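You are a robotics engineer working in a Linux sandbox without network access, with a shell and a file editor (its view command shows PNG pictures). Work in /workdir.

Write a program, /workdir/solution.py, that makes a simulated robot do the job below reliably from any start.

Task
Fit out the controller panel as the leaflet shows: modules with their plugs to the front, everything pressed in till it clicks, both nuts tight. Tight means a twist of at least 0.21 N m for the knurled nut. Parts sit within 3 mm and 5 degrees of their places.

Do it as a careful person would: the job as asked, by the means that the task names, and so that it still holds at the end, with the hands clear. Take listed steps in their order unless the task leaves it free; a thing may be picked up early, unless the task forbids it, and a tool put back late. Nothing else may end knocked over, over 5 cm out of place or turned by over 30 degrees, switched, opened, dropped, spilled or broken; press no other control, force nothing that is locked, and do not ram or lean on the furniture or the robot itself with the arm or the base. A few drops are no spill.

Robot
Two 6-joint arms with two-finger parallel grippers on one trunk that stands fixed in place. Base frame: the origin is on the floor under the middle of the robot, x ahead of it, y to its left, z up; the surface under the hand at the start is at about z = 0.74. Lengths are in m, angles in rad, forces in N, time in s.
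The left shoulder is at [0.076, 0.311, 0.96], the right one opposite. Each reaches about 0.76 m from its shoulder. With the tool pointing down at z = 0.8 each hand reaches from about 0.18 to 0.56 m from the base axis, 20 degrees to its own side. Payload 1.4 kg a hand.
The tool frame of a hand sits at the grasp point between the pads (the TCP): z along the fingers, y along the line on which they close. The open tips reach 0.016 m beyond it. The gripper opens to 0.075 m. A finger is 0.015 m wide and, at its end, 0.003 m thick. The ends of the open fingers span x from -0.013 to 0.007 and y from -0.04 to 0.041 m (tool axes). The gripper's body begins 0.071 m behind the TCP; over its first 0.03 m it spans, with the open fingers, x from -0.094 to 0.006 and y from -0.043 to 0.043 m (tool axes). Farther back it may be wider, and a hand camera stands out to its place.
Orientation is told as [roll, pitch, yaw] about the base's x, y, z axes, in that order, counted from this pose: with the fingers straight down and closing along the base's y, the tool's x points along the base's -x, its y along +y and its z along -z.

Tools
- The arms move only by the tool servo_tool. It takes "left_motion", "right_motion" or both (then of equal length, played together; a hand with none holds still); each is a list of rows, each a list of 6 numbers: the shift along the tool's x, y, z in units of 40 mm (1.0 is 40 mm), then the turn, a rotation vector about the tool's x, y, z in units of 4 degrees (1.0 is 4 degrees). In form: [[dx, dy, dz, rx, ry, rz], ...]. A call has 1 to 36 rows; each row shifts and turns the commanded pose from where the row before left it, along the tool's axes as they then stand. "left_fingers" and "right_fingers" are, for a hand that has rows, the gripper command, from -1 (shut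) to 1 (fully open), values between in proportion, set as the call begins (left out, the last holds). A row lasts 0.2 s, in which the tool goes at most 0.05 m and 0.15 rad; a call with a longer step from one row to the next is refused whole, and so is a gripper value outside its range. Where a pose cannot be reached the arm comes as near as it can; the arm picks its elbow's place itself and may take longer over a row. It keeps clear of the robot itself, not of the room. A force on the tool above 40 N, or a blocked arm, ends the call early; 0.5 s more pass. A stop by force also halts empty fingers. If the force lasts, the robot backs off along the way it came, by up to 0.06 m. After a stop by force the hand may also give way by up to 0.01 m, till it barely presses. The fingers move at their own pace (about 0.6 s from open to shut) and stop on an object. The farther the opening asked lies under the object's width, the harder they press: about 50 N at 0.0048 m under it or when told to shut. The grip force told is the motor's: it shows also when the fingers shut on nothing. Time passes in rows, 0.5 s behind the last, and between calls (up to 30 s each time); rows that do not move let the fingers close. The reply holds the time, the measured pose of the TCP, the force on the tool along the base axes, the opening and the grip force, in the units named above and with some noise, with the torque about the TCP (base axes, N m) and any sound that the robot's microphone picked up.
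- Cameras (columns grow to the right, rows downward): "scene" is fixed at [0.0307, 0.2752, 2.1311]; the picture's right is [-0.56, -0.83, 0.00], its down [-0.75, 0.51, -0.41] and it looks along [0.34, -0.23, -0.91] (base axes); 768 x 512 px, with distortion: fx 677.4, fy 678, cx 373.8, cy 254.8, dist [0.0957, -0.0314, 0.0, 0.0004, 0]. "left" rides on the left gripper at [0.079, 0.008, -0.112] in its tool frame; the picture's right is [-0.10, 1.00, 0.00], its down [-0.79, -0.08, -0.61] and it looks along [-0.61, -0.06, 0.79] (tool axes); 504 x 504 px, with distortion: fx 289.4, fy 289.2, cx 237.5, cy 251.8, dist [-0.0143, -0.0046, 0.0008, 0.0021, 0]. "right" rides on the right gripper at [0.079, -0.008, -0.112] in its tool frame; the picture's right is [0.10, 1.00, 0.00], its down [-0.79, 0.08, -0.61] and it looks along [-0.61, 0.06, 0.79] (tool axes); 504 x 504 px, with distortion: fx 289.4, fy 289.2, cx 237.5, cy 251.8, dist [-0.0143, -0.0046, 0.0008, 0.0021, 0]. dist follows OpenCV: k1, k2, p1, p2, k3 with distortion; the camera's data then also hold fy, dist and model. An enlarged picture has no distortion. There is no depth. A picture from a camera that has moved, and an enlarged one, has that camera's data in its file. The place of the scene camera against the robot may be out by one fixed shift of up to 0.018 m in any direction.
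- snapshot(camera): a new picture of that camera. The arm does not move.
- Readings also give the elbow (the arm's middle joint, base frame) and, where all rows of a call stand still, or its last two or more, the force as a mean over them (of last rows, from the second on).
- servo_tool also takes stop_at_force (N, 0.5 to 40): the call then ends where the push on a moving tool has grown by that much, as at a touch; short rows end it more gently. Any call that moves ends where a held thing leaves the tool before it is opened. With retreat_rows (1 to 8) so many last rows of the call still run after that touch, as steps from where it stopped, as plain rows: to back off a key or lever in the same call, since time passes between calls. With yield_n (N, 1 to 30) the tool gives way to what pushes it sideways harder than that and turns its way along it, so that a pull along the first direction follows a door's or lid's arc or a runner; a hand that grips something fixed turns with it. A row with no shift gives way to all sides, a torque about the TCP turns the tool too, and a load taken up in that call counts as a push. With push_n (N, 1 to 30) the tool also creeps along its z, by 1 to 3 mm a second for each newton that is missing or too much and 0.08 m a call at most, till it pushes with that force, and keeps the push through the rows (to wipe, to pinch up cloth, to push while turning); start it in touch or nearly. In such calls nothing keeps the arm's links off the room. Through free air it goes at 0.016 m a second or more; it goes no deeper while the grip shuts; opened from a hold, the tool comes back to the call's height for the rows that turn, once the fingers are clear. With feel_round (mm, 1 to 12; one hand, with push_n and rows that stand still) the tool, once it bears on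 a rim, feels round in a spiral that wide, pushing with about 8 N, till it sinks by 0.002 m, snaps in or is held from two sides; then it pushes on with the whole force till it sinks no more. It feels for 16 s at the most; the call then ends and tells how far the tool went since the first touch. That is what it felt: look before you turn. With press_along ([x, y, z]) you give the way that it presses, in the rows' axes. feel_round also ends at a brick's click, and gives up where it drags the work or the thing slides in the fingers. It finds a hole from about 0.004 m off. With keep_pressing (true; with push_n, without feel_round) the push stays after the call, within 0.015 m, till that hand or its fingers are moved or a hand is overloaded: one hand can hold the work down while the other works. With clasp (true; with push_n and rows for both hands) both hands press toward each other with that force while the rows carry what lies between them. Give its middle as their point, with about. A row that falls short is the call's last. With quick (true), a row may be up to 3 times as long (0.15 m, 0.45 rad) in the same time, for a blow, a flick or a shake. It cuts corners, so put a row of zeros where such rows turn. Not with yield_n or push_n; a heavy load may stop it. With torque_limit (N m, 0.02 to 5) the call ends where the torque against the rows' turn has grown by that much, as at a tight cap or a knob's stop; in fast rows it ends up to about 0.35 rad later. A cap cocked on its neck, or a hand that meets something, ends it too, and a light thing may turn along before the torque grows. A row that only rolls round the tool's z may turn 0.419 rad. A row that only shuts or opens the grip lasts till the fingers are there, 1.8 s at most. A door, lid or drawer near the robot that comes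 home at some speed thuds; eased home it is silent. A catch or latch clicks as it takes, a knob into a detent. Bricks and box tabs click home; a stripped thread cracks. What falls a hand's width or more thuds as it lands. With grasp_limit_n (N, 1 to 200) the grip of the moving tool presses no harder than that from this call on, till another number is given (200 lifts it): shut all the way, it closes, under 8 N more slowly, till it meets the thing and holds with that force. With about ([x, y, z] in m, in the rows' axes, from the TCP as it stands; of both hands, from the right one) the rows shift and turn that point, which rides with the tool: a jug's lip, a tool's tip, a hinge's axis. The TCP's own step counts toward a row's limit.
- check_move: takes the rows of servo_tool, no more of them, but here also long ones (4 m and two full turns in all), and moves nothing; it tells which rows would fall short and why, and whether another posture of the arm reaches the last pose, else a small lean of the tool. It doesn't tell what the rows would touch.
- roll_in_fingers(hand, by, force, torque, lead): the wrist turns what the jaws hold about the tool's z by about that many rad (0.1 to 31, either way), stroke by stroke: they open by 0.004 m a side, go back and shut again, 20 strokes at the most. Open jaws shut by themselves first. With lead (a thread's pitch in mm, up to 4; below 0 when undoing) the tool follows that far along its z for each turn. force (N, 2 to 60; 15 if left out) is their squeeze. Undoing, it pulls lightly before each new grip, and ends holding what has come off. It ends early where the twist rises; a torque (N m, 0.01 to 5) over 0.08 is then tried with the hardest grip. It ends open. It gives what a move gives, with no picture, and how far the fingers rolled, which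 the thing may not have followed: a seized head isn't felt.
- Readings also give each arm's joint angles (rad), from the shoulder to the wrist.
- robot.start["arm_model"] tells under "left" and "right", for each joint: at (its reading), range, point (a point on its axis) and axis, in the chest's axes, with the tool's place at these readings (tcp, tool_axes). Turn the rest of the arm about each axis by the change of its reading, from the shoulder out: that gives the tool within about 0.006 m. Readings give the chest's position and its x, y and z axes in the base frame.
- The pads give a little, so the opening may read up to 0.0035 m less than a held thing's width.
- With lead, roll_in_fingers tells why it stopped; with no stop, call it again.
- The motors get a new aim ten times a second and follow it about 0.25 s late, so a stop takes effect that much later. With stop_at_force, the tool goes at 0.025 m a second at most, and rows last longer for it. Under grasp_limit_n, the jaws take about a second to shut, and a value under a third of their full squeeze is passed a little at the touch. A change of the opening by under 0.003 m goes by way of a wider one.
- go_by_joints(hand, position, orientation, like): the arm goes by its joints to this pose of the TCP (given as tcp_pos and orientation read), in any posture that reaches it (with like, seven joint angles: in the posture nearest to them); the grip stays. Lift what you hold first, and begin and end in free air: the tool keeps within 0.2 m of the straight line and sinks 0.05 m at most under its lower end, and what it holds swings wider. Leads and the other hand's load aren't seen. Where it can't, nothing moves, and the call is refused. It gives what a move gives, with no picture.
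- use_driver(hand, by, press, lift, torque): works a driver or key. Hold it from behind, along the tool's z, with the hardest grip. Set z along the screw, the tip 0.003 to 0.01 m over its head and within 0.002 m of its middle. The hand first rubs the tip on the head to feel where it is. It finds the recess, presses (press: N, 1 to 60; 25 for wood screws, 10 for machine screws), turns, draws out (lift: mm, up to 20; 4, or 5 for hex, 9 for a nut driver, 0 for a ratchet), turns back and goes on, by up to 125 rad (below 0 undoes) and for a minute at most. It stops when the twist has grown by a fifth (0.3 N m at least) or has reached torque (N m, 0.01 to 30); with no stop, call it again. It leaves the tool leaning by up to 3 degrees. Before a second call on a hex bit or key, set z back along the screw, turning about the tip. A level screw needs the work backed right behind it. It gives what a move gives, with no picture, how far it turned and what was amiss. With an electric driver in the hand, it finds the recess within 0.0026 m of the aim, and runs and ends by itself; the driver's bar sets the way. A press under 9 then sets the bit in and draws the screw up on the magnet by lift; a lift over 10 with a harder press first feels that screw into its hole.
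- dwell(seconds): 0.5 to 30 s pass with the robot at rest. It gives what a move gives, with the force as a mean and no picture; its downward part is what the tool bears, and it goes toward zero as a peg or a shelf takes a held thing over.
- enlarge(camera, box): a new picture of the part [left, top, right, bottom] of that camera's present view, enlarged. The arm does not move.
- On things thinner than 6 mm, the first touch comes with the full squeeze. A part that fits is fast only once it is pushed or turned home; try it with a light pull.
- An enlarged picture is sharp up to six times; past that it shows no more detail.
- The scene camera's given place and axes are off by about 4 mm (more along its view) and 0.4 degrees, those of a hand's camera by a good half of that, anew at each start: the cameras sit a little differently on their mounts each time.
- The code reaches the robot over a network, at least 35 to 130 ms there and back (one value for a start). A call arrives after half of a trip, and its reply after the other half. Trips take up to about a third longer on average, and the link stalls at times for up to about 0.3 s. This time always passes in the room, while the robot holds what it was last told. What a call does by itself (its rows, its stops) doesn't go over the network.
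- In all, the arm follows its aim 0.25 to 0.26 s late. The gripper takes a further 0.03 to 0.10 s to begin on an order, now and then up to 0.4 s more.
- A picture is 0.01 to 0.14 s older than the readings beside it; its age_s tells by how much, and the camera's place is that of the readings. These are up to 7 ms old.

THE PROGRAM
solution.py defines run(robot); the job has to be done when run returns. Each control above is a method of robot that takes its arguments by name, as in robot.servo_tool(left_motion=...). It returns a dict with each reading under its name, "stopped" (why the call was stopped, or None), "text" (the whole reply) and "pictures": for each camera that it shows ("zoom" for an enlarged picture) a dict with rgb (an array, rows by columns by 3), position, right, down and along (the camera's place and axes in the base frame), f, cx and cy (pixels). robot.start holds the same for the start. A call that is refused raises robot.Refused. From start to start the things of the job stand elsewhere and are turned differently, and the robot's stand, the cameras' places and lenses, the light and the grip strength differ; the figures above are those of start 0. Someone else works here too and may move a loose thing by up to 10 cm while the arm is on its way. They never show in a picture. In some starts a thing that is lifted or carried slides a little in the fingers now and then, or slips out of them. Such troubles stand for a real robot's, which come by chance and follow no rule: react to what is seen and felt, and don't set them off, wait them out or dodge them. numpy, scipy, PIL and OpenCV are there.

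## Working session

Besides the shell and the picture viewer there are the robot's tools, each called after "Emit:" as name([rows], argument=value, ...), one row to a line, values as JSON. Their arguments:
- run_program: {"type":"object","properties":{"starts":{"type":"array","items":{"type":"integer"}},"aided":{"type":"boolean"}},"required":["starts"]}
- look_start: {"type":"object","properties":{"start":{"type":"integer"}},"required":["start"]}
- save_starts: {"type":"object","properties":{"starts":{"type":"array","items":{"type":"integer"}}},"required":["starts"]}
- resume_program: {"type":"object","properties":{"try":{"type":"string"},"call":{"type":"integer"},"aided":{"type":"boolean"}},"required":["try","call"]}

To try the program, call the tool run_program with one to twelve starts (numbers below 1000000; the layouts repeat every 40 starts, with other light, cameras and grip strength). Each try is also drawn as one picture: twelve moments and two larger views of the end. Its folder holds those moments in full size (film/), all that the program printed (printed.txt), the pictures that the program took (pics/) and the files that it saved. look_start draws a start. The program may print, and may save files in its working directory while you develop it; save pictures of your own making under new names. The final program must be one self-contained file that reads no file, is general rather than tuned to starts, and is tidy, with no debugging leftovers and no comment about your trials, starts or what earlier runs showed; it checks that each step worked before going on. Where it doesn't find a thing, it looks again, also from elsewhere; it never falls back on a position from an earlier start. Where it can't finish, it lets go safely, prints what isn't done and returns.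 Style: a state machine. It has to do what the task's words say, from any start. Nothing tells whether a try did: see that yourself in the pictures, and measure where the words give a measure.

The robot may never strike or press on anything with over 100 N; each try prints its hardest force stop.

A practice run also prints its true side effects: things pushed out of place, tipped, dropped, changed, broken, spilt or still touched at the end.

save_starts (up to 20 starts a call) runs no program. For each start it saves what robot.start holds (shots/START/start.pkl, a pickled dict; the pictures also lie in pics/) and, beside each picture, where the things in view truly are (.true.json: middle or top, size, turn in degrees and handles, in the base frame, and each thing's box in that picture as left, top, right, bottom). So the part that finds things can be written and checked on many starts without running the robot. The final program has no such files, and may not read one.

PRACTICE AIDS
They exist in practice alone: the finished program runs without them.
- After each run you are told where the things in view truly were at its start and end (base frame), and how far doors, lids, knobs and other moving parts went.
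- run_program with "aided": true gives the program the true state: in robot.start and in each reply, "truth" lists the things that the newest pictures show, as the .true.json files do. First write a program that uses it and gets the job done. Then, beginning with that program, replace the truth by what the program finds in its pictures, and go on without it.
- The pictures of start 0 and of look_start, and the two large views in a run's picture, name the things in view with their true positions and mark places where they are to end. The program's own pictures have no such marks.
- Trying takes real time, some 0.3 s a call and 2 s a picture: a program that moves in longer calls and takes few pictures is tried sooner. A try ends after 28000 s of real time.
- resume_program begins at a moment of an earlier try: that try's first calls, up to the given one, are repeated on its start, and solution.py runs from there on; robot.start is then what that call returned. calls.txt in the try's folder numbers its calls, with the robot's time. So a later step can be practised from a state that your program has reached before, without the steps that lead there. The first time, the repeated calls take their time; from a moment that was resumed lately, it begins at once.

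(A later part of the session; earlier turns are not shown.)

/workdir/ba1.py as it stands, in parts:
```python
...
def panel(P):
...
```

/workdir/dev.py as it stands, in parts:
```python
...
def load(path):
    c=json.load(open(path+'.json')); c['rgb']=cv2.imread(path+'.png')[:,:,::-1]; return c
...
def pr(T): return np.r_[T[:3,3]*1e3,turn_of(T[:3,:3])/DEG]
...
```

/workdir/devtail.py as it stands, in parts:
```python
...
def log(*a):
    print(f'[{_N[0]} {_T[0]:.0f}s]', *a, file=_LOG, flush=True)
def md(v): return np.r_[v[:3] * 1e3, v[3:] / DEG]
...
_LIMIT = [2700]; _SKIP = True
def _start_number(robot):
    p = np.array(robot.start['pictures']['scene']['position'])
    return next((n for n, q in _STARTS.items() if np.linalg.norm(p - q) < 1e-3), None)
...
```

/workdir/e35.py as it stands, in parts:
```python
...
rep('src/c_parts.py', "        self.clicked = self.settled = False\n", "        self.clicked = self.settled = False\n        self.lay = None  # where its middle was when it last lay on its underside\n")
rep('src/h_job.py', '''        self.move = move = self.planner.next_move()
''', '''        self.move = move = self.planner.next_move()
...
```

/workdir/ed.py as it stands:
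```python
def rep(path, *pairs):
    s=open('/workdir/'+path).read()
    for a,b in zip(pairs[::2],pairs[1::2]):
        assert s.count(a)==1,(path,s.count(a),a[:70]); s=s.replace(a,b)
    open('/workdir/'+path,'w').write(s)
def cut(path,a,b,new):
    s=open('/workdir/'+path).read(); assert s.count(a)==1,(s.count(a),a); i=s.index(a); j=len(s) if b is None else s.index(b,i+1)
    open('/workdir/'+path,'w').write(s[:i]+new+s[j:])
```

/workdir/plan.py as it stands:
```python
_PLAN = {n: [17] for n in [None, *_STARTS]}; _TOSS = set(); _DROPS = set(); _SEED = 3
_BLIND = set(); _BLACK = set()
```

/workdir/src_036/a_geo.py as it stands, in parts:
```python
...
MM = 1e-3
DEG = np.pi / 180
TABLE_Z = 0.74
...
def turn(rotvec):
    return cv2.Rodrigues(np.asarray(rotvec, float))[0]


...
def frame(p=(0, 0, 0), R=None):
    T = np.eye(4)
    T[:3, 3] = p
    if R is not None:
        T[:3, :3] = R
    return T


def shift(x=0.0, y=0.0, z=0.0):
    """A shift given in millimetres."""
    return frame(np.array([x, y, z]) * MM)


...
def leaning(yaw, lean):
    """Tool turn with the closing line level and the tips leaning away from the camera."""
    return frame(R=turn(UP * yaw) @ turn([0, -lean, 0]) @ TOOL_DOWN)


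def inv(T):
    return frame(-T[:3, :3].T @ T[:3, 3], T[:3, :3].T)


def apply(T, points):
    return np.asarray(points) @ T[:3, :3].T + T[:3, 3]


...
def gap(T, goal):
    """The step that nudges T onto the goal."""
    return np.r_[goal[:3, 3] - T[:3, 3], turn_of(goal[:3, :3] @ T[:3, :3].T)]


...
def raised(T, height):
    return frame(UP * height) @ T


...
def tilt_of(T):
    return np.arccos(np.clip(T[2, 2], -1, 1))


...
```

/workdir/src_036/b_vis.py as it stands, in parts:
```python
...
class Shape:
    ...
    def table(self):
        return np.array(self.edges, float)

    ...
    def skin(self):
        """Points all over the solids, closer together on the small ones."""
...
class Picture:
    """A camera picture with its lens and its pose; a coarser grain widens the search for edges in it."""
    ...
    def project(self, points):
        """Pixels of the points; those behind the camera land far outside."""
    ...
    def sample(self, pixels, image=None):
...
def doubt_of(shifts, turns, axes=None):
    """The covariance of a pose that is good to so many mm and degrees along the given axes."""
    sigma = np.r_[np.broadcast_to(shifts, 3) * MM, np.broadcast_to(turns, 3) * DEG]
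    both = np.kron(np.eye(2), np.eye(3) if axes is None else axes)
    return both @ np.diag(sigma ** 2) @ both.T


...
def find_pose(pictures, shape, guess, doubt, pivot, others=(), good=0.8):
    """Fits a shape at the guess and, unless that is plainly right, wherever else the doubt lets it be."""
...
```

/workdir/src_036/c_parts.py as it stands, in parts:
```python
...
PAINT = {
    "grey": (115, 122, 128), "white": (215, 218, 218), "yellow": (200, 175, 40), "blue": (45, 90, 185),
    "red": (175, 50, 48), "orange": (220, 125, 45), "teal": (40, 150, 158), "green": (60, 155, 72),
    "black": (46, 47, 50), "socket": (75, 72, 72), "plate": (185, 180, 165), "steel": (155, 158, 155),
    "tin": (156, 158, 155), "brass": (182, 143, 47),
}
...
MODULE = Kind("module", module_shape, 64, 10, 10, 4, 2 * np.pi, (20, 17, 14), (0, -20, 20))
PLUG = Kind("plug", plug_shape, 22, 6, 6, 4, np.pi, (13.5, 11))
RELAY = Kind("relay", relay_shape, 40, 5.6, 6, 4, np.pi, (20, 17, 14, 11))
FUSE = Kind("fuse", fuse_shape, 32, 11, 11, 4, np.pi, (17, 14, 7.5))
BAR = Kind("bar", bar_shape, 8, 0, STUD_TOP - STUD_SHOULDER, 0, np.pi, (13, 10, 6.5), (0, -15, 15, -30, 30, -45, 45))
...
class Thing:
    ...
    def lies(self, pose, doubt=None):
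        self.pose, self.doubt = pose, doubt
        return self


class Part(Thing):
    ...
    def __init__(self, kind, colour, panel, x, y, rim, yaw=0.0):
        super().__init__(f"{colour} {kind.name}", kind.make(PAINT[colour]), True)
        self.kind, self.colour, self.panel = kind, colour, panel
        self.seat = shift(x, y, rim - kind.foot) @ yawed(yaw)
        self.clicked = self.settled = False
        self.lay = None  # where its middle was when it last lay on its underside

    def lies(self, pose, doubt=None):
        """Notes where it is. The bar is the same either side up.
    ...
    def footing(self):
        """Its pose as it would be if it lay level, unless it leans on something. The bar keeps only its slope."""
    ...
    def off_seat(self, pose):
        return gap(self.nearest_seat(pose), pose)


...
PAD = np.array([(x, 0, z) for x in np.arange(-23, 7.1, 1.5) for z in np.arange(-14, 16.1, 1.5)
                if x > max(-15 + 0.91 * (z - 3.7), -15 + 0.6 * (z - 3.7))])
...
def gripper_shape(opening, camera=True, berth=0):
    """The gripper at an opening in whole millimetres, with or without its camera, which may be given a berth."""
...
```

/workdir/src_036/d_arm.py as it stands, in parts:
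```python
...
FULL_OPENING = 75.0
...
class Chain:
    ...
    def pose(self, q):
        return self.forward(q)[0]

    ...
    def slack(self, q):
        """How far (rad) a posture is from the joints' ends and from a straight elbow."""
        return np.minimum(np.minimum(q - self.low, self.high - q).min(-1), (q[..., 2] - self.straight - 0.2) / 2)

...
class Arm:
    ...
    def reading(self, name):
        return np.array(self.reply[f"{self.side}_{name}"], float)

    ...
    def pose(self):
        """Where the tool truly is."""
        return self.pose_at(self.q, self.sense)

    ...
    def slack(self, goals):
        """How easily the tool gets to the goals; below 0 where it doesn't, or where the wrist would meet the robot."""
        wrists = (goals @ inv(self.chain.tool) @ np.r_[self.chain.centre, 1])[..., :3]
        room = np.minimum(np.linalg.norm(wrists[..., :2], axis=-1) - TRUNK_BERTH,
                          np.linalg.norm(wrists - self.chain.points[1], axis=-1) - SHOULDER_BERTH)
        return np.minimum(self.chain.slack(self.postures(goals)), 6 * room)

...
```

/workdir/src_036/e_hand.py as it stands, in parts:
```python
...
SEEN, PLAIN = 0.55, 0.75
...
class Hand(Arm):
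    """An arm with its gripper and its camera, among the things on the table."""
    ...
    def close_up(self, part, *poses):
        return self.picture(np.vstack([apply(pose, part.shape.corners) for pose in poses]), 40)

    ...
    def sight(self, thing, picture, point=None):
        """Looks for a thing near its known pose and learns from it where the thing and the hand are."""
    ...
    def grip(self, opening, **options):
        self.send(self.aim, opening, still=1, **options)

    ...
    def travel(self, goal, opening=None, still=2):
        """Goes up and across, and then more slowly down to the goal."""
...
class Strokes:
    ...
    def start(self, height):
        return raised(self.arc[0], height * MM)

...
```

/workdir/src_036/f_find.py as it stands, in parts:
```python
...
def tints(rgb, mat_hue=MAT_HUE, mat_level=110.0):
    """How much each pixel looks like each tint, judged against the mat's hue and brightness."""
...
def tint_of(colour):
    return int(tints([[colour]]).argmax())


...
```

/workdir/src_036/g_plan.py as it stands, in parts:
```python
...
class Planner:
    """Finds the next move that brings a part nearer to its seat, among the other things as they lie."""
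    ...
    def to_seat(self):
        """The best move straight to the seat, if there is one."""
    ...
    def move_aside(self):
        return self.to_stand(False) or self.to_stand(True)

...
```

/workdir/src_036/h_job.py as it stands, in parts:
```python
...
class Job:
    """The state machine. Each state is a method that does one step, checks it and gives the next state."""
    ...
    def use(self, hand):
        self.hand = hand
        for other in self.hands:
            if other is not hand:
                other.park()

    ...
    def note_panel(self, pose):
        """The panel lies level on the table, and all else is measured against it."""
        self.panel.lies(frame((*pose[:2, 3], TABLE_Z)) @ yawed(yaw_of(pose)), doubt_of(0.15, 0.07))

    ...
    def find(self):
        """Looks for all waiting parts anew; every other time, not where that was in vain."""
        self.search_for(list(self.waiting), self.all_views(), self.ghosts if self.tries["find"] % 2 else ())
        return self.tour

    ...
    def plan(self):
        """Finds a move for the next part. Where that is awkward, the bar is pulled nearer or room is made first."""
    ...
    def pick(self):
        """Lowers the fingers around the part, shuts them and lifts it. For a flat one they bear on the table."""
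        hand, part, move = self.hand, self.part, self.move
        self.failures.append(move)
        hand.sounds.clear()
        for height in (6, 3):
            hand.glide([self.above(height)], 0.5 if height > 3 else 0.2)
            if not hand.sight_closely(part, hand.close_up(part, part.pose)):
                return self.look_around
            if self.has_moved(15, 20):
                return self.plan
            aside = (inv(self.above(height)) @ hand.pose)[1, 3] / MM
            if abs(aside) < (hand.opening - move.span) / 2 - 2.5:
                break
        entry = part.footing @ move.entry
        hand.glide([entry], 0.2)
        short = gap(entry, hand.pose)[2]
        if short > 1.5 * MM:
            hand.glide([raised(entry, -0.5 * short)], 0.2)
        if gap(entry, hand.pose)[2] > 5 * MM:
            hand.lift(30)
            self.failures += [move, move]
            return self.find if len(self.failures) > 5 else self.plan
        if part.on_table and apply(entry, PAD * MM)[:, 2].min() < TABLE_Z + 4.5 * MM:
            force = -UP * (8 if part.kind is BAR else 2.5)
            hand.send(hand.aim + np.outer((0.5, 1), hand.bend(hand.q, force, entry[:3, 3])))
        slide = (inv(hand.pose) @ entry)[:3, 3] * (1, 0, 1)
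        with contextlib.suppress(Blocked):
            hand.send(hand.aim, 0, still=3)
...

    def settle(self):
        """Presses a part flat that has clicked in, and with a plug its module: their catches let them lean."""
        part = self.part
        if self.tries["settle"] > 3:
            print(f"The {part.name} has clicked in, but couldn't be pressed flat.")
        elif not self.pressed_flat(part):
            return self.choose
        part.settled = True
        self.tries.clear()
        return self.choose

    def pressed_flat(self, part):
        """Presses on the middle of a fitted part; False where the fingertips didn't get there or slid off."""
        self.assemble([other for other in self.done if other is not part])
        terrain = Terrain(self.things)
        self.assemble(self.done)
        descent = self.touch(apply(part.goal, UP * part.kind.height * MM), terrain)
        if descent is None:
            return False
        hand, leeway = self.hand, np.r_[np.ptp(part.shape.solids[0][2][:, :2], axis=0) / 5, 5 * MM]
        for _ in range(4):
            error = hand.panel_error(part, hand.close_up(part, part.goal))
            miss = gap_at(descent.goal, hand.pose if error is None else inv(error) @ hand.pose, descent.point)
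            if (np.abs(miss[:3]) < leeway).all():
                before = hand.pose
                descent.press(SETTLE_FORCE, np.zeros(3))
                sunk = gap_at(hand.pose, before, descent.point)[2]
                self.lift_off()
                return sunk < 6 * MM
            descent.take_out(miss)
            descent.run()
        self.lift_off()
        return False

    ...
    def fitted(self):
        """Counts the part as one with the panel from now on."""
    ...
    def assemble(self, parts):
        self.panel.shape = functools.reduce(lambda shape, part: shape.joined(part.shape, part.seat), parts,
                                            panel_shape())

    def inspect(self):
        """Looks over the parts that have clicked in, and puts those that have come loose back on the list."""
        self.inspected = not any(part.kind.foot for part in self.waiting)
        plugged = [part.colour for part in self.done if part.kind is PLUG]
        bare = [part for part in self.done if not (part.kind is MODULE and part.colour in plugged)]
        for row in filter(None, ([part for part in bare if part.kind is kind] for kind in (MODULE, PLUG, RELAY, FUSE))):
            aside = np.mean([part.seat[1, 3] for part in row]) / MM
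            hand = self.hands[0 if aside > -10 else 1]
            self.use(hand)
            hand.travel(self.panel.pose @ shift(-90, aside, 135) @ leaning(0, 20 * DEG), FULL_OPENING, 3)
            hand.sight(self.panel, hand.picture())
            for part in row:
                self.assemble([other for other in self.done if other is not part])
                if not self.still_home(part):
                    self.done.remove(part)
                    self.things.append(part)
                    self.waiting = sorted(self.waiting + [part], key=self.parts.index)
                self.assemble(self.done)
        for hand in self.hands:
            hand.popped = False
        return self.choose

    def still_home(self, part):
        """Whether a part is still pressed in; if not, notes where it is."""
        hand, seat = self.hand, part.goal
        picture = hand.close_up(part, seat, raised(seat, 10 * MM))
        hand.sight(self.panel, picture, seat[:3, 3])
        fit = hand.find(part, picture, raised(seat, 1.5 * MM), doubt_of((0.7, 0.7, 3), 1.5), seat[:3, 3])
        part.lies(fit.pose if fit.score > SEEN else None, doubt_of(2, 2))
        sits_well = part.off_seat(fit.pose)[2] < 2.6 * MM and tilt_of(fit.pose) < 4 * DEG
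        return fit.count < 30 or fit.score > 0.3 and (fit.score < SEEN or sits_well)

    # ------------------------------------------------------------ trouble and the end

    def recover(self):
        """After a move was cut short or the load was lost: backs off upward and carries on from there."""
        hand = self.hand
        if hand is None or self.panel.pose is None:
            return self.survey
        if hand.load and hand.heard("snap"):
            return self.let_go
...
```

```bash
cd /workdir; cat q23.py | head -24; grep -n -A28 "def slack" src/d_arm.py; grep -n -A42 "^class Picture" src/b_vis.py; grep -n -B1 -A12 "def tint\|^def colour\|^PAINT\|^TINT" src/*.py | cut -d- -f3- | head -60; sed -n '195,222p' src/c_parts.py; grep -h -B1 "still home" runs/03[0134]_*/log.txt | grep -o -E "fit#[0-9]+ [a-z]+ [a-z]+ [0-9.]+/[0-9]+" | awk '{split($4,a,"/"); print $3, a[1], a[2]}' | sort -k1,1 -k2,2n | awk '{n[$1]++; if(n[$1]<=8) s[$1]=s[$1]" "$2"/"$3} END{for(k in n) print k,n[k],s[k]}'
```

```text
from dev import *
d=pickle.load(open('shots/0/start.pkl','rb'))
class R: start=d
job=Job(R); job.note_panel(frame((.5735,.03,.74)))
rest=job.fixtures[2].lies(frame((.66,-.235,.74)),doubt_of(1,1)); job.fixtures[1].lies(frame((.565,-.225,.74)),doubt_of(1,1))
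bar=job.parts[17]
for p,lay in (([680,-235.5,745.5,27,31.7,95.2],None),([693.2,-282.5,745.5,30.3,24.2,74.4],None),([688.8+10,-234.1,751,64.4,75.5,76.3],(.69,-.234,.75)),([706.3,-284.7,750.9,73.9,58.6,60],(.693,-.282,.75)),([703,-256.3,751,80.4,44.6,45.7],(.677,-.236,.754))):
    bar.lies(frame(np.array(p[:3])*MM,turn(np.array(p[3:])*DEG)),doubt_of(1,1)); bar.lay=None if lay is None else np.array(lay)
    t=time.time(); tug=Drag(job.hands,bar,job.things,[])
    print(round(tilt_of(bar.pose)/DEG),tug.hand.side,round(tug.cost,1),'spot',apply(bar.pose,tug.spot)*1e3,'own',tug.spot*1e3,'way',tug.way*1e3,'tool',pr(tug.tool)[3:],round(time.time()-t,1))
77:    def slack(self, q):
78-        """How far (rad) a posture is from the joints' ends and from a straight elbow."""
79-        return np.minimum(np.minimum(q - self.low, self.high - q).min(-1), (q[..., 2] - self.straight - 0.2) / 2)
80-
81-    def levers(self, q):
82-        """How hard the arm's weight bears on each joint, in rough measure."""
83-        _, points, axes = self.forward(q)
84-        masses = np.stack([points[..., 2, :], points[..., 3, :], self.pose(q)[..., :3, 3]], -2)
85-        weights = np.array([[0, 0, 0], [1, 1.6, 0.5], [0, 1.6, 0.5], [0, 0, 2], [0, 0, 2], [0, 0, 2]])
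86-        arms = masses[..., None, :, :] - points[..., :, None, :]
87-        return (np.cross(axes[..., :, None, :], arms)[..., 2] * weights).sum(-1)
88-
89-
90-class Arm:
91-    """Drives one arm through its soft, sticky joints and tracks how far it truly lies from its readings."""
92-
93-    def __init__(self, robot, side):
94-        self.robot, self.side = robot, side
95-        start = robot.start
96-        self.chain = Chain(start["arm_model"][side], frame(start["chest position"]))
97-        self.q = self.chain.zero
98-        self.sense = np.zeros(6)
99-        self.sounds = []
100-        self.popped = False
101-        self.take(start)
102-        self.aim = self.q.copy()
103-        self.adrift, self.rows = False, 0
104-        # For each joint: how far it rests from its aim, and how far it trails that aim when it moves.
105-        self.lag = np.c_[np.zeros(6), [5, 14, 10, 9, 7, 6]] * 1e-3
--
160:    def slack(self, goals):
161-        """How easily the tool gets to the goals; below 0 where it doesn't, or where the wrist would meet the robot."""
162-        wrists = (goals @ inv(self.chain.tool) @ np.r_[self.chain.centre, 1])[..., :3]
163-        room = np.minimum(np.linalg.norm(wrists[..., :2], axis=-1) - TRUNK_BERTH,
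164-                          np.linalg.norm(wrists - self.chain.points[1], axis=-1) - SHOULDER_BERTH)
165-        return np.minimum(self.chain.slack(self.postures(goals)), 6 * room)
166-
167-    def sensitivity(self, point):
168-        """How the errors move what the hand carries at this point."""
169-        jacobian = self.chain.jacobian(self.q + self.offsets(self.q, self.sense), point - self.errors[18:])
170-        return np.hstack([jacobian, jacobian * self.sense, jacobian * self.chain.levers(self.q), np.eye(6, 3)])
171-
172-    def doubt_at(self, point):
173-        slopes = self.sensitivity(point)
174-        return slopes @ self.doubt @ slopes.T
175-
176-    def correct(self, thing, fit, point):
177-        """Shares the gap between where a thing was expected and where it was seen between arm and thing."""
178-        seen = inv(self.pose) @ fit.pose
179-        own = apply(inv(thing.pose), point)
180-        slopes = self.sensitivity(point)
181-        before = slopes @ self.doubt @ slopes.T + thing.doubt
182-        gain = self.doubt @ slopes.T @ np.linalg.inv(before)
183-        left = thing.doubt @ np.linalg.inv(before)
184-        miss = gap_at(thing.pose, fit.pose, point)
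185-        thing.pose = nudged(thing.pose, left @ miss, point) if thing.loose else thing.pose
186-        for _ in range(3):
187-            now = self.pose @ seen
188-            self.errors -= gain @ np.r_[apply(now, own) - apply(thing.pose, own), gap(thing.pose, now)[3:]]
116:class Picture:
117-    """A camera picture with its lens and its pose; a coarser grain widens the search for edges in it."""
118-
119-    def __init__(self, shot, pose=None, grain=1.0):
120-        self.rgb = np.asarray(shot["rgb"], np.float32)
121-        self.grain = grain
122-        axes = np.array([shot["right"], shot["down"], shot["along"]], float).T
123-        self.pose = frame(shot["position"], Rotation.from_matrix(axes).as_matrix()) if pose is None else pose
124-        self.focal = np.array([shot["f"], shot.get("fy", shot["f"])], float)
125-        self.centre = np.array([shot["cx"], shot["cy"]], float)
126-        self.dist = np.array(shot.get("dist", np.zeros(5)), float)
127-        self.size = np.array(self.rgb.shape[1::-1])
128-
129-    @property
130-    def eye(self):
131-        return self.pose[:3, 3]
132-
133-    def project(self, points):
134-        """Pixels of the points; those behind the camera land far outside."""
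135-        local = (np.asarray(points) - self.eye) @ self.pose[:3, :3]
136-        xy = local[..., :2] / np.maximum(local[..., 2:], 1e-3)
137-        x, y = xy[..., 0], xy[..., 1]
138-        r2 = np.minimum(x * x + y * y, 1.8)
139-        k1, k2, p1, p2, k3 = self.dist
140-        gain = 1 + r2 * (k1 + r2 * (k2 + r2 * k3))
141-        x0, y0 = np.clip(x, -1.3, 1.3), np.clip(y, -1.3, 1.3)
142-        bent = np.stack([x * gain + 2 * p1 * x0 * y0 + p2 * (r2 + 2 * x0 * x0),
143-                         y * gain + 2 * p2 * x0 * y0 + p1 * (r2 + 2 * y0 * y0)], -1)
144-        return np.where(local[..., 2:] > 0.01, bent * self.focal + self.centre, -1e4)
145-
146-    def rays(self, pixels):
147-        matrix = np.array([[self.focal[0], 0, self.centre[0]], [0, self.focal[1], self.centre[1]], [0, 0, 1]])
148-        xy = cv2.undistortPoints(np.asarray(pixels, float).reshape(-1, 1, 2), matrix, self.dist)[:, 0]
149-        return unit(np.c_[xy, np.ones(len(xy))] @ self.pose[:3, :3].T)
150-
151-    def inside(self, pixels, margin=3):
152-        return ((pixels > margin) & (pixels < self.size - 1 - margin)).all(-1)
153-
154-    def sample(self, pixels, image=None):
155-        flat = np.asarray(pixels, np.float32).reshape(-1, 2)
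156-        count = len(flat)
157-        flat = np.vstack([flat, np.zeros((-count % 1024 or (count == 0) * 1024, 2), np.float32)])
158-        image = self.rgb if image is None else image

src/c_parts.py:5:PAINT = {
    "grey": (115, 122, 128), "white": (215, 218, 218), "yellow": (200, 175, 40), "blue": (45, 90, 185),
    "red": (175, 50, 48), "orange": (220, 125, 45), "teal": (40, 150, 158), "green": (60, 155, 72),
    "black": (46, 47, 50), "socket": (75, 72, 72), "plate": (185, 180, 165), "steel": (155, 158, 155),
    "tin": (156, 158, 155), "brass": (182, 143, 47),
}

# The panel's frame lies in the middle of its plate, on the table, with x pointing away from the robot.
BAYS = [(43.5, 62.0 - 31.0 * i, 16.0) for i in range(5)]
RELAY_SOCKETS = [(-46.6, 96.0 - 30.0 * i, 19.4) for i in range(4)]
FUSE_HOLDERS = [(-46.6, -72.0 - 26.0 * i, 21.4) for i in range(3)]
STUDS = [(-46.6, 128.0), (-46.6, -26.0)]
STUD_SHOULDER = 54.1

        "blue": (221, 20), "mat": (MAT_HUE, 12)}
src/f_find.py:10:TINTS = ["dark", "pale", *HUES]


src/f_find.py:13:def tints(rgb, mat_hue=MAT_HUE, mat_level=110.0):
    """How much each pixel looks like each tint, judged against the mat's hue and brightness."""
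    hue, vivid, value = np.moveaxis(cv2.cvtColor(np.asarray(rgb, np.float32), cv2.COLOR_RGB2HSV), -1, 0)
    hue = hue - (mat_hue - MAT_HUE) * ramp(np.abs(hue - mat_hue), 60, 30)
    level = value / mat_level
    vivid = ramp(vivid, 0.3, 0.45) * ramp(level, 0.15, 0.3)
    maps = [(1 - vivid) * ramp(level, 0.95, 0.65), (1 - vivid) * ramp(level, 0.5, 0.75)]
    maps += [vivid / (1 + (wrapped(hue - middle, 360) / width) ** 6) for middle, width in HUES.values()]
    return np.array(maps, np.float32)


@functools.lru_cache(maxsize=None)
src/f_find.py:25:def tint_of(colour):
    return int(tints([[colour]]).argmax())


class Overview(Picture):
    """Pictures taken from one spot, redrawn as one view straight down on the work area.
    That of a hand's camera is partly covered by the gripper, and ends where it gets too flat."""

    def __init__(self, pictures, doubt, gripper=None, pixel=0.8 * MM, step=8):
        self.doubt, self.cover = doubt, [] if gripper is None else [(*gripper, 2 * MM)]
        self.cell = 2 * pixel
        eye = pictures[0].eye
        points, shown = self.grid(pictures[0], step * pixel)
            leans = np.linalg.norm(righting) > 8 * DEG
            return raised(self.pose, max(TABLE_Z - low, 0)) if leans else raised(level, max(low, TABLE_Z) - level_low)
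        if level_low < TABLE_Z + 4.5 * MM:
            return raised(level, TABLE_Z - level_low)
        along = self.pose[:3, 0]
        return nudged(self.pose, np.r_[0, 0, 0, along * (along @ righting)], self.middle)

    @property
    def on_table(self):
        return apply(self.footing, self.shape.solids[0][2])[:, 2].min() < TABLE_Z + 4.5 * MM

    @property
    def started(self):
        """Whether it stands in its socket or on its stud, be it home or not."""
        off = self.off_seat(self.pose)
        return (np.abs(off[:2]).max() < 4 * MM and off[2] < 0.93 * self.kind.touch * MM
                and np.linalg.norm(off[3:]) < 12 * DEG)

    def nearest_seat(self, pose):
        """The seat, turned as near to a pose as the part's symmetry lets it be."""
        yaw = yaw_of(inv(self.goal) @ pose)
        return self.goal @ yawed(yaw - (wrapped(yaw, self.kind.period) if self.kind.period else 0))

    def off_seat(self, pose):
        return gap(self.nearest_seat(pose), pose)


def parts_list(panel):
```

```bash
cd /workdir; grep -h -B1 "still home" runs/03[0134]_*/log.txt | awk '/fit#/{s=$5} /still home/{split(s,a,"/"); print $6, a[1], a[2]}' | sort -k1,1 -k2,2n | awk '{n[$1]++; if(n[$1]<=8) s[$1]=s[$1]" "$2"/"$3} END{for(k in n) print k,n[k],s[k]}'
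cat > q25.py <<'E'
from dev import *
import json
from PIL import Image
d=pickle.load(open('shots/0/start.pkl','rb'))
class R: start=d
job=Job(R); job.note_panel(frame((.5735,.03,.74)))
def pic(n):
    s=json.load(open(f'runs/036_start1038/pics/{n}.json')); s['rgb']=np.array(Image.open(f'runs/036_start1038/pics/{n}.png').convert('RGB')); return Picture(s,None,np.sqrt(s['f']/289.4))
for whole,zs in (('575_left',(577,579)),('725_left',(727,729))):
    job.assemble(job.parts[:13]); P=job.panel
    f=find_pose([pic(whole)],P.shape,P.pose,doubt_of(10,3),P.pose[:3,3],[]); E=f.pose@inv(P.pose); print(whole,f.score)
    for z,i in zip(zs,(11,13)):
        part=job.parts[i]; p=pic(f'{z}_zoom'); p.pose=inv(E)@p.pose; seat=part.goal
        job.assemble([o for o in job.parts[:14] if o is not part])
        f=find_pose([p],P.shape,P.pose,doubt_of(2,.6),seat[:3,3],[]); p.pose=P.pose@inv(f.pose)@p.pose
        oth=[(P.shape,P.pose,0)]
        g=find_pose([p],part.shape,raised(seat,1.5*MM),doubt_of((.7,.7,3),1.5),seat[:3,3],oth)
        top=apply(seat,[(x*MM,y*MM,part.kind.height*MM) for x in (-4,0,4) for y in (-4,0,4)])
        print(z,part.name,round(f.score,2),'fit',round(g.score,2),g.count,part.off_seat(g.pose)[:3]*1e3,round(tilt_of(g.pose)/DEG),'tint',tints([p.sample(p.project(top))])[tint_of(PAINT[part.colour])].mean())
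        for a in ((15,0),(-15,0),(0,15),(0,-15)):
            g=find_pose([p],part.shape,raised(seat,4*MM)@frame(R=turn(np.r_[a,0]*DEG)),doubt_of(3,7),seat[:3,3],oth); print('     ',a,round(g.score,2),g.count,part.off_seat(g.pose)[:3]*1e3,round(tilt_of(g.pose)/DEG))
job.assemble(job.parts[:12]); part=job.parts[12]
for R_ in (turn(np.array([0,0,14])*DEG)@turn(np.array([90,0,0])*DEG),turn(np.array([0,0,104])*DEG)@turn(np.array([0,-90,0])*DEG)):
    T=frame((.322,-.094,0),R_); T[2,3]=TABLE_Z-(part.shape.skin@R_.T)[:,2].min(); T[:2,3]+=np.array([.322,-.094])-apply(T,part.shape.corners).mean(0)[:2]; part.lies(T,doubt_of(1,1)); fails=[]
    print('pose',pr(T),np.ptp(apply(T,part.shape.corners),axis=0))
    for k in range(5):
        pl=Planner(job.hands,part,job.things,fails); m=pl.to_seat(); a=pl.move_aside() if k==0 else None
        for q in filter(None,(m,a)):
            G=part.footing@q.entry; print('  ',q is m,q.hand.side,round(q.cost,1),'z',G[:3,2].round(2)*100,'tcp',G[:3,3]*1e3,'low',round((apply(G,gripper_shape(round(q.span+8)).corners)[:,2].min()-TABLE_Z)*1e3,1),'minx',round(apply(G,gripper_shape(round(q.span+8)).corners)[:,0].min(),3),'slack',q.hand.slack(G).round(2))
        if m is None: break
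        fails+=[m]*3
E
timeout 50 python q25.py; grep -n "BERTH" src/d_arm.py | head -2; grep -n -A22 "^def gripper_shape" src/*.py | cut -d- -f3-
```

```text
relay 108  0.76/167 0.77/136 0.77/173 0.80/173 0.80/175 0.80/179 0.81/134 0.81/171
plug 135  0.00/0 0.74/81 0.74/81 0.75/81 0.75/81 0.75/82 0.75/82 0.75/84
fuse 81  0.92/88 0.93/86 0.94/85 0.94/86 0.94/86 0.94/86 0.94/87 0.95/85
575_left 0.777604708814336
577 teal relay 0.79 fit 1.0 121 [-0.01  0.17 -0.11] 0 tint 0.9403538
      (15, 0) 1.0 121 [0.15 0.28 0.41] 2
      (-15, 0) 0.86 136 [-0.01 -1.35  0.59] 3
      (0, 15) 1.0 121 [-0.1   0.21 -0.03] 0
      (0, -15) 1.0 121 [0.17 0.24 0.42] 2
579 orange relay 0.87 fit 0.51 149 [-0.76 -1.   -1.57] 3 tint 1.0
      (15, 0) 0.7 171 [-0.34  4.68  7.57] 26
      (-15, 0) 0.79 178 [ 0.11 -0.09  6.95] 25
      (0, 15) 0.81 164 [ 0.23 -0.09  6.82] 25
      (0, -15) 0.79 178 [ 0.13 -0.08  6.96] 25
725_left 0.704610033287911
727 teal relay 0.66 fit 0.93 137 [-0.12  0.26  1.21] 5 tint 0.9580066
      (15, 0) 0.93 137 [-0.06  0.07  1.11] 6
      (-15, 0) 0.92 137 [-0.02  0.04  1.05] 6
      (0, 15) 0.92 137 [-0.07  0.07  1.07] 6
      (0, -15) 0.88 140 [0.22 0.06 1.93] 6
729 orange relay 0.78 fit 0.31 164 [0.68 2.24 1.34] 2 tint 0.0
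      (15, 0) 0.25 179 [-0.3   0.61  4.84] 17
      (-15, 0) 0.32 114 [-8.25  2.26 -0.17] 19
      (0, 15) 0.23 165 [-1.   -3.    2.66] 16
      (0, -15) 0.27 83 [-3.42  4.24  0.83] 33
pose [319.73 -84.88 751.    89.51  10.99  10.99] [0.04 0.04 0.02]
   True right 4.5 z [-17.  69. -71.] tcp [ 325.75 -109.05  761.79] low 0.6 minx 0.291 slack 0.62
   False right 5.7 z [-17.  69. -71.] tcp [ 326.41 -111.67  758.26] low 2.0 minx 0.278 slack 0.64
   True right 7.5 z [-17.  69. -71.] tcp [ 325.75 -109.05  761.79] low 0.6 minx 0.291 slack 0.62
   True right 10.5 z [-17.  69. -71.] tcp [ 325.75 -109.05  761.79] low 0.6 minx 0.291 slack 0.62
   True right 13.5 z [-17.  69. -71.] tcp [ 325.75 -109.05  761.79] low 0.6 minx 0.291 slack 0.62
   True right 16.5 z [-17.  69. -71.] tcp [ 325.75 -109.05  761.79] low 0.6 minx 0.291 slack 0.62
pose [319.73 -84.88 754.    79.46 -62.08  79.46] [0.03 0.04 0.03]
   True right 3.8 z [-12.  49. -87.] tcp [ 324.67 -104.7   766.61] low 10.9 minx 0.287 slack 0.47
   False right 5.7 z [-17.  69. -71.] tcp [ 326.41 -111.67  764.26] low 8.0 minx 0.278 slack 0.64
   True right 6.8 z [-12.  49. -87.] tcp [ 324.67 -104.7   766.61] low 10.9 minx 0.287 slack 0.47
   True right 9.8 z [-12.  49. -87.] tcp [ 324.67 -104.7   766.61] low 10.9 minx 0.287 slack 0.47
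   True right 12.8 z [-12.  49. -87.] tcp [ 324.67 -104.7   766.61] low 10.9 minx 0.287 slack 0.47
   True right 15.8 z [-12.  49. -87.] tcp [ 324.67 -104.7   766.61] low 10.9 minx 0.287 slack 0.47
8:TRUNK_BERTH, SHOULDER_BERTH = 0.23, 0.19
163:        room = np.minimum(np.linalg.norm(wrists[..., :2], axis=-1) - TRUNK_BERTH,
src/c_parts.py:244:def gripper_shape(opening, camera=True, berth=0):
    """The gripper at an opening in whole millimetres, with or without its camera, which may be given a berth."""
    shape = Shape()
    knee = [(7.2, 0, -11.3), (7.2, 7.5, -11.3), (-24, 0, -11.3), (-24, 7.5, -11.3)]
    tip = [(7, 0, 16), (7, 2.9, 16), (-3.8, 0, 16), (-3.8, 2.9, 16), (-15, 0, 3.7), (-15, 5, 3.7)]
    root = [(7.2, 0, -66), (7.2, 26, -66), (7.2, 26, -55), (-42, 0, -40), (-75, 0, -66), (-75, 26, -66)]
    for side, piece in itertools.product((-1, 1), (tip + knee, knee + root)):
        shape.hull([(x, side * (y + opening / 2), z) for x, y, z in piece])
    shape.box((-94, 8), around(0, 45), (-101, -64), None)
    shape.box((-80, -8), around(0, 36), (-190, -101), None)
    if not camera:
        return shape
    shape.box((-8, 70), around(0, 12), (-135, -105), None)
    cube = np.array(list(itertools.product(around(0, 14 + berth), around(0, 22 + berth), around(-12, 14 + berth))))
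    return shape.hull(cube @ turn([0, -37.6 * DEG, 0]).T + (79, 0, -112))


def finger_edges(opening):
    """Those edges of the two fingers that the hand's camera sees."""
    shape = Shape()
    outline = np.array([(-41.6, 0, -40), (-14.9, 0, 3.7), (-3.75, 0, 15.8), (7, 0, 16), (7, 2.84, 16),
                        (7.2, 7.5, -11.3), (7.2, 25.7, -55)]) * MM
    for side in (-1, 1):
```

```bash
cd /workdir; cat > e36.py <<'E'
from ed import rep, cut
cut('src/h_job.py', '''    def inspect(self):''', '''    # ------------------------------------------------------------ trouble and the end''', '''    def inspect(self):
        """Looks over all parts that have clicked in."""
        self.inspected = not any(part.kind.foot for part in self.waiting)
        for kind in (MODULE, PLUG, RELAY, FUSE):
            self.look_over(kind)
        for hand in self.hands:
            hand.popped = False
        return self.choose

    def look_over(self, kind):
        """Looks over the fitted parts of a kind, and puts those that have come loose back on the list."""
        plugged = [part.colour for part in self.done if part.kind is PLUG]
        row = [part for part in self.done if part.kind is kind and not (kind is MODULE and part.colour in plugged)]
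        if not row:
            return
        aside = np.mean([part.seat[1, 3] for part in row]) / MM
        hand = self.hands[0 if aside > -10 else 1]
        self.use(hand)
        hand.travel(self.panel.pose @ shift(-90, aside, 135) @ leaning(0, 20 * DEG), FULL_OPENING, 3)
        hand.sight(self.panel, hand.picture())
        for part in row:
            self.assemble([other for other in self.done if other is not part])
            if not self.still_home(part):
                print(f"The {part.name} has come loose.")
                part.settled = False
                self.done.remove(part)
                self.things.append(part)
                self.waiting = sorted(self.waiting + [part], key=self.parts.index)
            self.assemble(self.done)

    def still_home(self, part):
        """Whether a part is still pressed in; if not, notes where it is. One that doesn't show well on its seat
        may lean far out of it; where its edges can't be made out, its colour has to be there."""
        hand, seat = self.hand, part.goal
        picture = hand.close_up(part, seat, raised(seat, 10 * MM))
        hand.sight(self.panel, picture, seat[:3, 3])
        fit = hand.find(part, picture, raised(seat, 1.5 * MM), doubt_of((0.7, 0.7, 3), 1.5), seat[:3, 3])
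        hidden = fit.count < 30
        for lean in ((15, 0, 0), (-15, 0, 0), (0, 15, 0), (0, -15, 0)):
            if not hidden and fit.score < 0.7:
                guess = raised(seat, 4 * MM) @ frame(R=turn(np.array(lean) * DEG))
                other = hand.find(part, picture, guess, doubt_of(3, 7), seat[:3, 3])
                fit = other if other.score > max(PLAIN, fit.score + 0.15) else fit
        part.lies(fit.pose if fit.score > SEEN else None, doubt_of(2, 2))
        if hidden or fit.score > SEEN:
            return hidden or part.off_seat(fit.pose)[2] < 2.6 * MM and tilt_of(fit.pose) < 4 * DEG
        top = apply(seat, np.array(list(itertools.product((-2, 0, 2), (-2, 0, 2), [part.kind.height]))) * MM)
        tinted = tints([picture.sample(picture.project(top))])[tint_of(PAINT[part.colour])].mean() > 0.1
        return fit.score > 0.3 and (tinted or part.kind in (MODULE, PLUG))

''')
cut('src/h_job.py', '''    def settle(self):''', '''    def pressed_flat''', '''    def settle(self):
        """Presses a part flat that has clicked in, and with a plug its module: their catches let them lean.
        Where that fails, it looks whether the part is still in."""
        part = self.part
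        part.pressings += 1
        if part.pressings > 3:
            print(f"The {part.name} has clicked in, but couldn't be pressed flat.")
        elif not self.pressed_flat(part):
            self.look_over(part.kind)
            return self.choose
        part.settled = True
        self.tries.clear()
        return self.choose

''')
rep('src/c_parts.py', "        self.clicked = self.settled = False\n", "        self.clicked = self.settled = False\n        self.pressings = 0\n")
rep('src/h_job.py', '''        if gap(entry, hand.pose)[2] > 5 * MM:
''', '''        bite = apply(part.footing, part.shape.corners)[:, 2].max() - apply(entry, PAD * MM)[:, 2].min()
        if gap(entry, hand.pose)[2] > np.clip(bite - 3 * MM, 5 * MM, (12 if len(self.failures) > 3 else 5) * MM):
''', '''        """Lowers the fingers around the part, shuts them and lifts it. For a flat one they bear on the table."""
''', '''        """Lowers the fingers around the part, shuts them and lifts it. For a flat one they bear on the table.
        After tries that came to nothing, it makes do with a shallower grip."""
''')
E
python e36.py; python - <<'E'
import json
P={n:json.load(open(f'/workdir/runs/036_start{n}/pics/000_scene.json'))['position'] for n in (1001,1038,1006,1019)}
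open('/workdir/plan.py','w').write(f'''_STARTS = {P}
_PLAN = {{1001: [10, 11, 12], 1038: [13, 17], 1006: [11, 13, 17], 1019: [14, 15], None: [11, 13, 17]}}; _TOSS = set(); _DROPS = set(); _SEED = 3
_BLIND = set(); _BLACK = set()
''')
open('/workdir/sab.py','w').write('''
# a part is counted as fitted although it still lies on the table; the try ends before the bar
_ts2 = Job.take_stock
def _sab(self):
    nxt = _ts2(self); _LIMIT[0] = 330; i = {1038: 13, 1006: 13, 1019: 15, None: 13}.get(_start_number(self.robot))
    if i is not None: self.part = self.parts[i]; self.fitted()
    return nxt
_sab.__name__ = 'take_stock'; Job.take_stock = _sab
_pl2 = Job.plan
def _plb(self):
    if self.waiting[0].kind is BAR: raise SystemExit
    return _pl2(self)
_plb.__name__ = 'plan'; Job.plan = _plb
_gl = Hand.glide
def _glb(self, goals, *a, **k):
    r = _gl(self, goals, *a, **k)
    if _STATE[1] == 'pick': log('    glide', md(gap(goals[-1], self.pose)), 'F', self.reading('wrist_force'))
    return r
Hand.glide = _glb
''')
E
python build.py plan.py devtail.py sab.py; awk 'length>120{print FILENAME": "FNR}' src/*.py; timeout 45 python fake.py | tail -8; grep -n "still home\|== settle\|Traceback\|Error" log.txt | head
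```

```text
3124 lines
dev time limit
[114 122s]    fit#35 ? 1.00/100 d [0. 0. 0. 0. 0. 0.] prior [0.7 0.7 3.  1.5 1.5 1.5] post [0.2 0.2 0.9 0.5 0.5 0.5] 0.0s
[114 122s]     still home teal relay True [0.  0.  1.5 0.  0.  0. ]
[114 122s] == choose teal relay

grep: log.txt: No such file or directory
```

Emit:
run_program(starts=[1001,1038,1006,1019], aided=true)

```text
start 1001: the program ran to its end; ended at 249 s after 134 calls; force stops 0; side effects: none; picture: runs/037_start1001/film.png
truly, at the start (base frame, m): hold-down bar middle [0.671, -0.246, 0.751], turned -128.0 degrees; power module middle [0.563, 0.234, 0.772], turned -113.0 degrees; processor module middle [0.645, 0.38, 0.772], turned -77.0 degrees; safety module middle [0.564, 0.386, 0.772], turned -81.0 degrees; input module middle [0.665, 0.291, 0.772], turned -71.0 degrees; output module middle [0.672, 0.228, 0.772], turned -113.0 degrees; terminal plug middle [0.48, 0.363, 0.754], turned -90.0 degrees; terminal plug middle [0.48, 0.287, 0.754], turned -90.0 degrees; terminal plug middle [0.48, 0.401, 0.754], turned -90.0 degrees; terminal plug middle [0.48, 0.325, 0.754], turned -90.0 degrees; terminal plug middle [0.48, 0.249, 0.754], turned -90.0 degrees; plug-in relay middle [0.458, -0.147, 0.76], turned -67.0 degrees; plug-in relay middle [0.361, -0.141, 0.76], turned -77.0 degrees; plug-in relay middle [0.43, -0.321, 0.76], turned -114.0 degrees; plug-in relay middle [0.508, -0.332, 0.76], turned -48.0 degrees; blade fuse middle [0.565, -0.225, 0.759], turned -90.0 degrees
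truly, at the end (base frame, m): hold-down bar middle [0.671, -0.246, 0.751], turned -128.0 degrees; power module middle [0.563, 0.234, 0.772], turned -113.0 degrees; processor module middle [0.645, 0.38, 0.772], turned -77.0 degrees; safety module middle [0.564, 0.386, 0.772], turned -81.0 degrees; input module middle [0.665, 0.291, 0.772], turned -71.0 degrees; output module middle [0.672, 0.228, 0.772], turned -113.0 degrees; terminal plug middle [0.48, 0.287, 0.754], turned -90.0 degrees; terminal plug middle [0.48, 0.325, 0.754], turned -90.0 degrees; terminal plug middle [0.48, 0.249, 0.754], turned -90.0 degrees; plug-in relay middle [0.458, -0.147, 0.76], turned -67.0 degrees; plug-in relay middle [0.527, 0.096, 0.774], turned -90.0 degrees; plug-in relay middle [0.527, 0.125, 0.775], turned -91.0 degrees; plug-in relay middle [0.527, 0.066, 0.774], turned 90.0 degrees; blade fuse middle [0.565, -0.225, 0.759], turned -90.0 degrees; blade fuse middle [0.565, -0.263, 0.759], turned -90.0 degrees; blade fuse middle [0.565, -0.187, 0.759], turned -90.0 degrees
The panel is fitted out.

start 1038: the program ran to its end; ended at 234 s after 154 calls; force stops 0; side effects: none; picture: runs/037_start1038/film.png
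truly, at the start (base frame, m): hold-down bar middle [0.66, -0.235, 0.754], turned -90.0 degrees; power module middle [0.58, 0.245, 0.772], turned -98.0 degrees; processor module middle [0.746, 0.278, 0.772], turned -123.0 degrees; safety module middle [0.628, 0.369, 0.772], turned -76.0 degrees; input module middle [0.659, 0.304, 0.772], turned -80.0 degrees; output module middle [0.584, 0.304, 0.772], turned -101.0 degrees; terminal plug middle [0.48, 0.363, 0.754], turned -90.0 degrees; terminal plug middle [0.48, 0.287, 0.754], turned -90.0 degrees; terminal plug middle [0.48, 0.401, 0.754], turned -90.0 degrees; terminal plug middle [0.48, 0.325, 0.754], turned -90.0 degrees; terminal plug middle [0.48, 0.249, 0.754], turned -90.0 degrees; plug-in relay middle [0.399, -0.047, 0.76], turned -133.0 degrees; plug-in relay middle [0.411, -0.134, 0.76], turned -83.0 degrees; plug-in relay middle [0.474, -0.245, 0.76], turned -72.0 degrees; plug-in relay middle [0.542, -0.389, 0.76], turned -75.0 degrees; blade fuse middle [0.565, -0.225, 0.759], turned -90.0 degrees
truly, at the end (base frame, m): hold-down bar middle [0.66, -0.235, 0.754], turned -90.0 degrees; power module middle [0.58, 0.245, 0.772], turned -98.0 degrees; processor module middle [0.746, 0.278, 0.772], turned -123.0 degrees; safety module middle [0.628, 0.369, 0.772], turned -76.0 degrees; input module middle [0.659, 0.304, 0.772], turned -80.0 degrees; output module middle [0.584, 0.304, 0.772], turned -101.0 degrees; terminal plug middle [0.48, 0.363, 0.754], turned -90.0 degrees; terminal plug middle [0.48, 0.287, 0.754], turned -90.0 degrees; terminal plug middle [0.48, 0.401, 0.754], turned -90.0 degrees; terminal plug middle [0.48, 0.325, 0.754], turned -90.0 degrees; terminal plug middle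 [0.48, 0.249, 0.754], turned -90.0 degrees; plug-in relay middle [0.399, -0.047, 0.76], turned -133.0 degrees; plug-in relay middle [0.411, -0.134, 0.76], turned -83.0 degrees; plug-in relay middle [0.527, 0.036, 0.774], turned -90.0 degrees; plug-in relay middle [0.542, -0.389, 0.76], turned -75.0 degrees; blade fuse middle [0.565, -0.225, 0.759], turned -90.0 degrees
The orange relay has come loose.
dev time limit

start 1006: the program ran to its end; ended at 292 s after 180 calls; force stops 0; side effects: none; picture: runs/037_start1006/film.png
truly, at the start (base frame, m): hold-down bar middle [0.643, -0.232, 0.754], turned -91.0 degrees; power module middle [0.559, 0.252, 0.772], turned -83.0 degrees; processor module middle [0.68, 0.372, 0.772], turned -87.0 degrees; safety module middle [0.574, 0.392, 0.772], turned -82.0 degrees; input module middle [0.687, 0.291, 0.772], turned -82.0 degrees; output module middle [0.586, 0.326, 0.772], turned -79.0 degrees; terminal plug middle [0.48, 0.363, 0.754], turned -90.0 degrees; terminal plug middle [0.48, 0.287, 0.754], turned -90.0 degrees; terminal plug middle [0.48, 0.401, 0.754], turned -90.0 degrees; terminal plug middle [0.48, 0.325, 0.754], turned -90.0 degrees; terminal plug middle [0.48, 0.249, 0.754], turned -90.0 degrees; plug-in relay middle [0.367, -0.109, 0.76], turned -88.0 degrees; plug-in relay middle [0.517, -0.166, 0.76], turned -79.0 degrees; plug-in relay middle [0.479, -0.241, 0.76], turned -89.0 degrees; plug-in relay middle [0.473, -0.347, 0.76], turned -92.0 degrees; blade fuse middle [0.565, -0.225, 0.759], turned -90.0 degrees
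truly, at the end (base frame, m): hold-down bar middle [0.643, -0.232, 0.754], turned -91.0 degrees; power module middle [0.559, 0.252, 0.772], turned -83.0 degrees; processor module middle [0.68, 0.372, 0.772], turned -87.0 degrees; safety module middle [0.574, 0.392, 0.772], turned -82.0 degrees; input module middle [0.687, 0.291, 0.772], turned -82.0 degrees; output module middle [0.586, 0.326, 0.772], turned -79.0 degrees; terminal plug middle [0.48, 0.363, 0.754], turned -90.0 degrees; terminal plug middle [0.48, 0.287, 0.754], turned -90.0 degrees; terminal plug middle [0.48, 0.401, 0.754], turned -90.0 degrees; terminal plug middle [0.48, 0.325, 0.754], turned -90.0 degrees; terminal plug middle [0.48, 0.249, 0.754], turned -90.0 degrees; plug-in relay middle [0.367, -0.109, 0.76], turned -88.0 degrees; plug-in relay middle [0.517, -0.166, 0.76], turned -79.0 degrees; plug-in relay middle [0.527, 0.036, 0.774], turned -91.0 degrees; plug-in relay middle [0.527, 0.096, 0.774], turned -91.0 degrees; blade fuse middle [0.565, -0.225, 0.759], turned -90.0 degrees
The orange relay has come loose.
dev time limit

start 1019: the program ran to its end; ended at 255 s after 183 calls; force stops 0; side effects: none; picture: runs/037_start1019/film.png
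truly, at the start (base frame, m): hold-down bar middle [0.708, -0.222, 0.744], turned -94.0 degrees; power module middle [0.551, 0.241, 0.772], turned -89.0 degrees; processor module middle [0.653, 0.38, 0.772], turned -97.0 degrees; safety module middle [0.694, 0.311, 0.772], turned -72.0 degrees; input module middle [0.657, 0.248, 0.772], turned -68.0 degrees; output module middle [0.592, 0.32, 0.772], turned -92.0 degrees; terminal plug middle [0.48, 0.363, 0.754], turned -90.0 degrees; terminal plug middle [0.48, 0.287, 0.754], turned -90.0 degrees; terminal plug middle [0.48, 0.401, 0.754], turned -90.0 degrees; terminal plug middle [0.48, 0.325, 0.754], turned -90.0 degrees; terminal plug middle [0.48, 0.249, 0.754], turned -90.0 degrees; plug-in relay middle [0.353, -0.053, 0.76], turned -97.0 degrees; plug-in relay middle [0.465, -0.209, 0.76], turned -131.0 degrees; plug-in relay middle [0.408, -0.284, 0.76], turned -109.0 degrees; plug-in relay middle [0.396, -0.332, 0.76], turned -84.0 degrees; blade fuse middle [0.565, -0.225, 0.759], turned -90.0 degrees
truly, at the end (base frame, m): hold-down bar middle [0.708, -0.222, 0.744], turned -94.0 degrees; power module middle [0.551, 0.241, 0.772], turned -89.0 degrees; processor module middle [0.653, 0.38, 0.772], turned -97.0 degrees; safety module middle [0.694, 0.311, 0.772], turned -72.0 degrees; input module middle [0.657, 0.248, 0.772], turned -68.0 degrees; output module middle [0.592, 0.32, 0.772], turned -92.0 degrees; terminal plug middle [0.48, 0.363, 0.754], turned -90.0 degrees; terminal plug middle [0.48, 0.287, 0.754], turned -90.0 degrees; terminal plug middle [0.48, 0.401, 0.754], turned -90.0 degrees; terminal plug middle [0.48, 0.325, 0.754], turned -90.0 degrees; terminal plug middle [0.48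, 0.249, 0.754], turned -90.0 degrees; plug-in relay middle [0.353, -0.053, 0.76], turned -97.0 degrees; plug-in relay middle [0.465, -0.209, 0.76], turned -131.0 degrees; plug-in relay middle [0.408, -0.284, 0.76], turned -109.0 degrees; plug-in relay middle [0.396, -0.332, 0.76], turned -84.0 degrees; blade fuse middle [0.527, -0.042, 0.767], turned -90.0 degrees
The green fuse has come loose.
The panel is fitted out.
```

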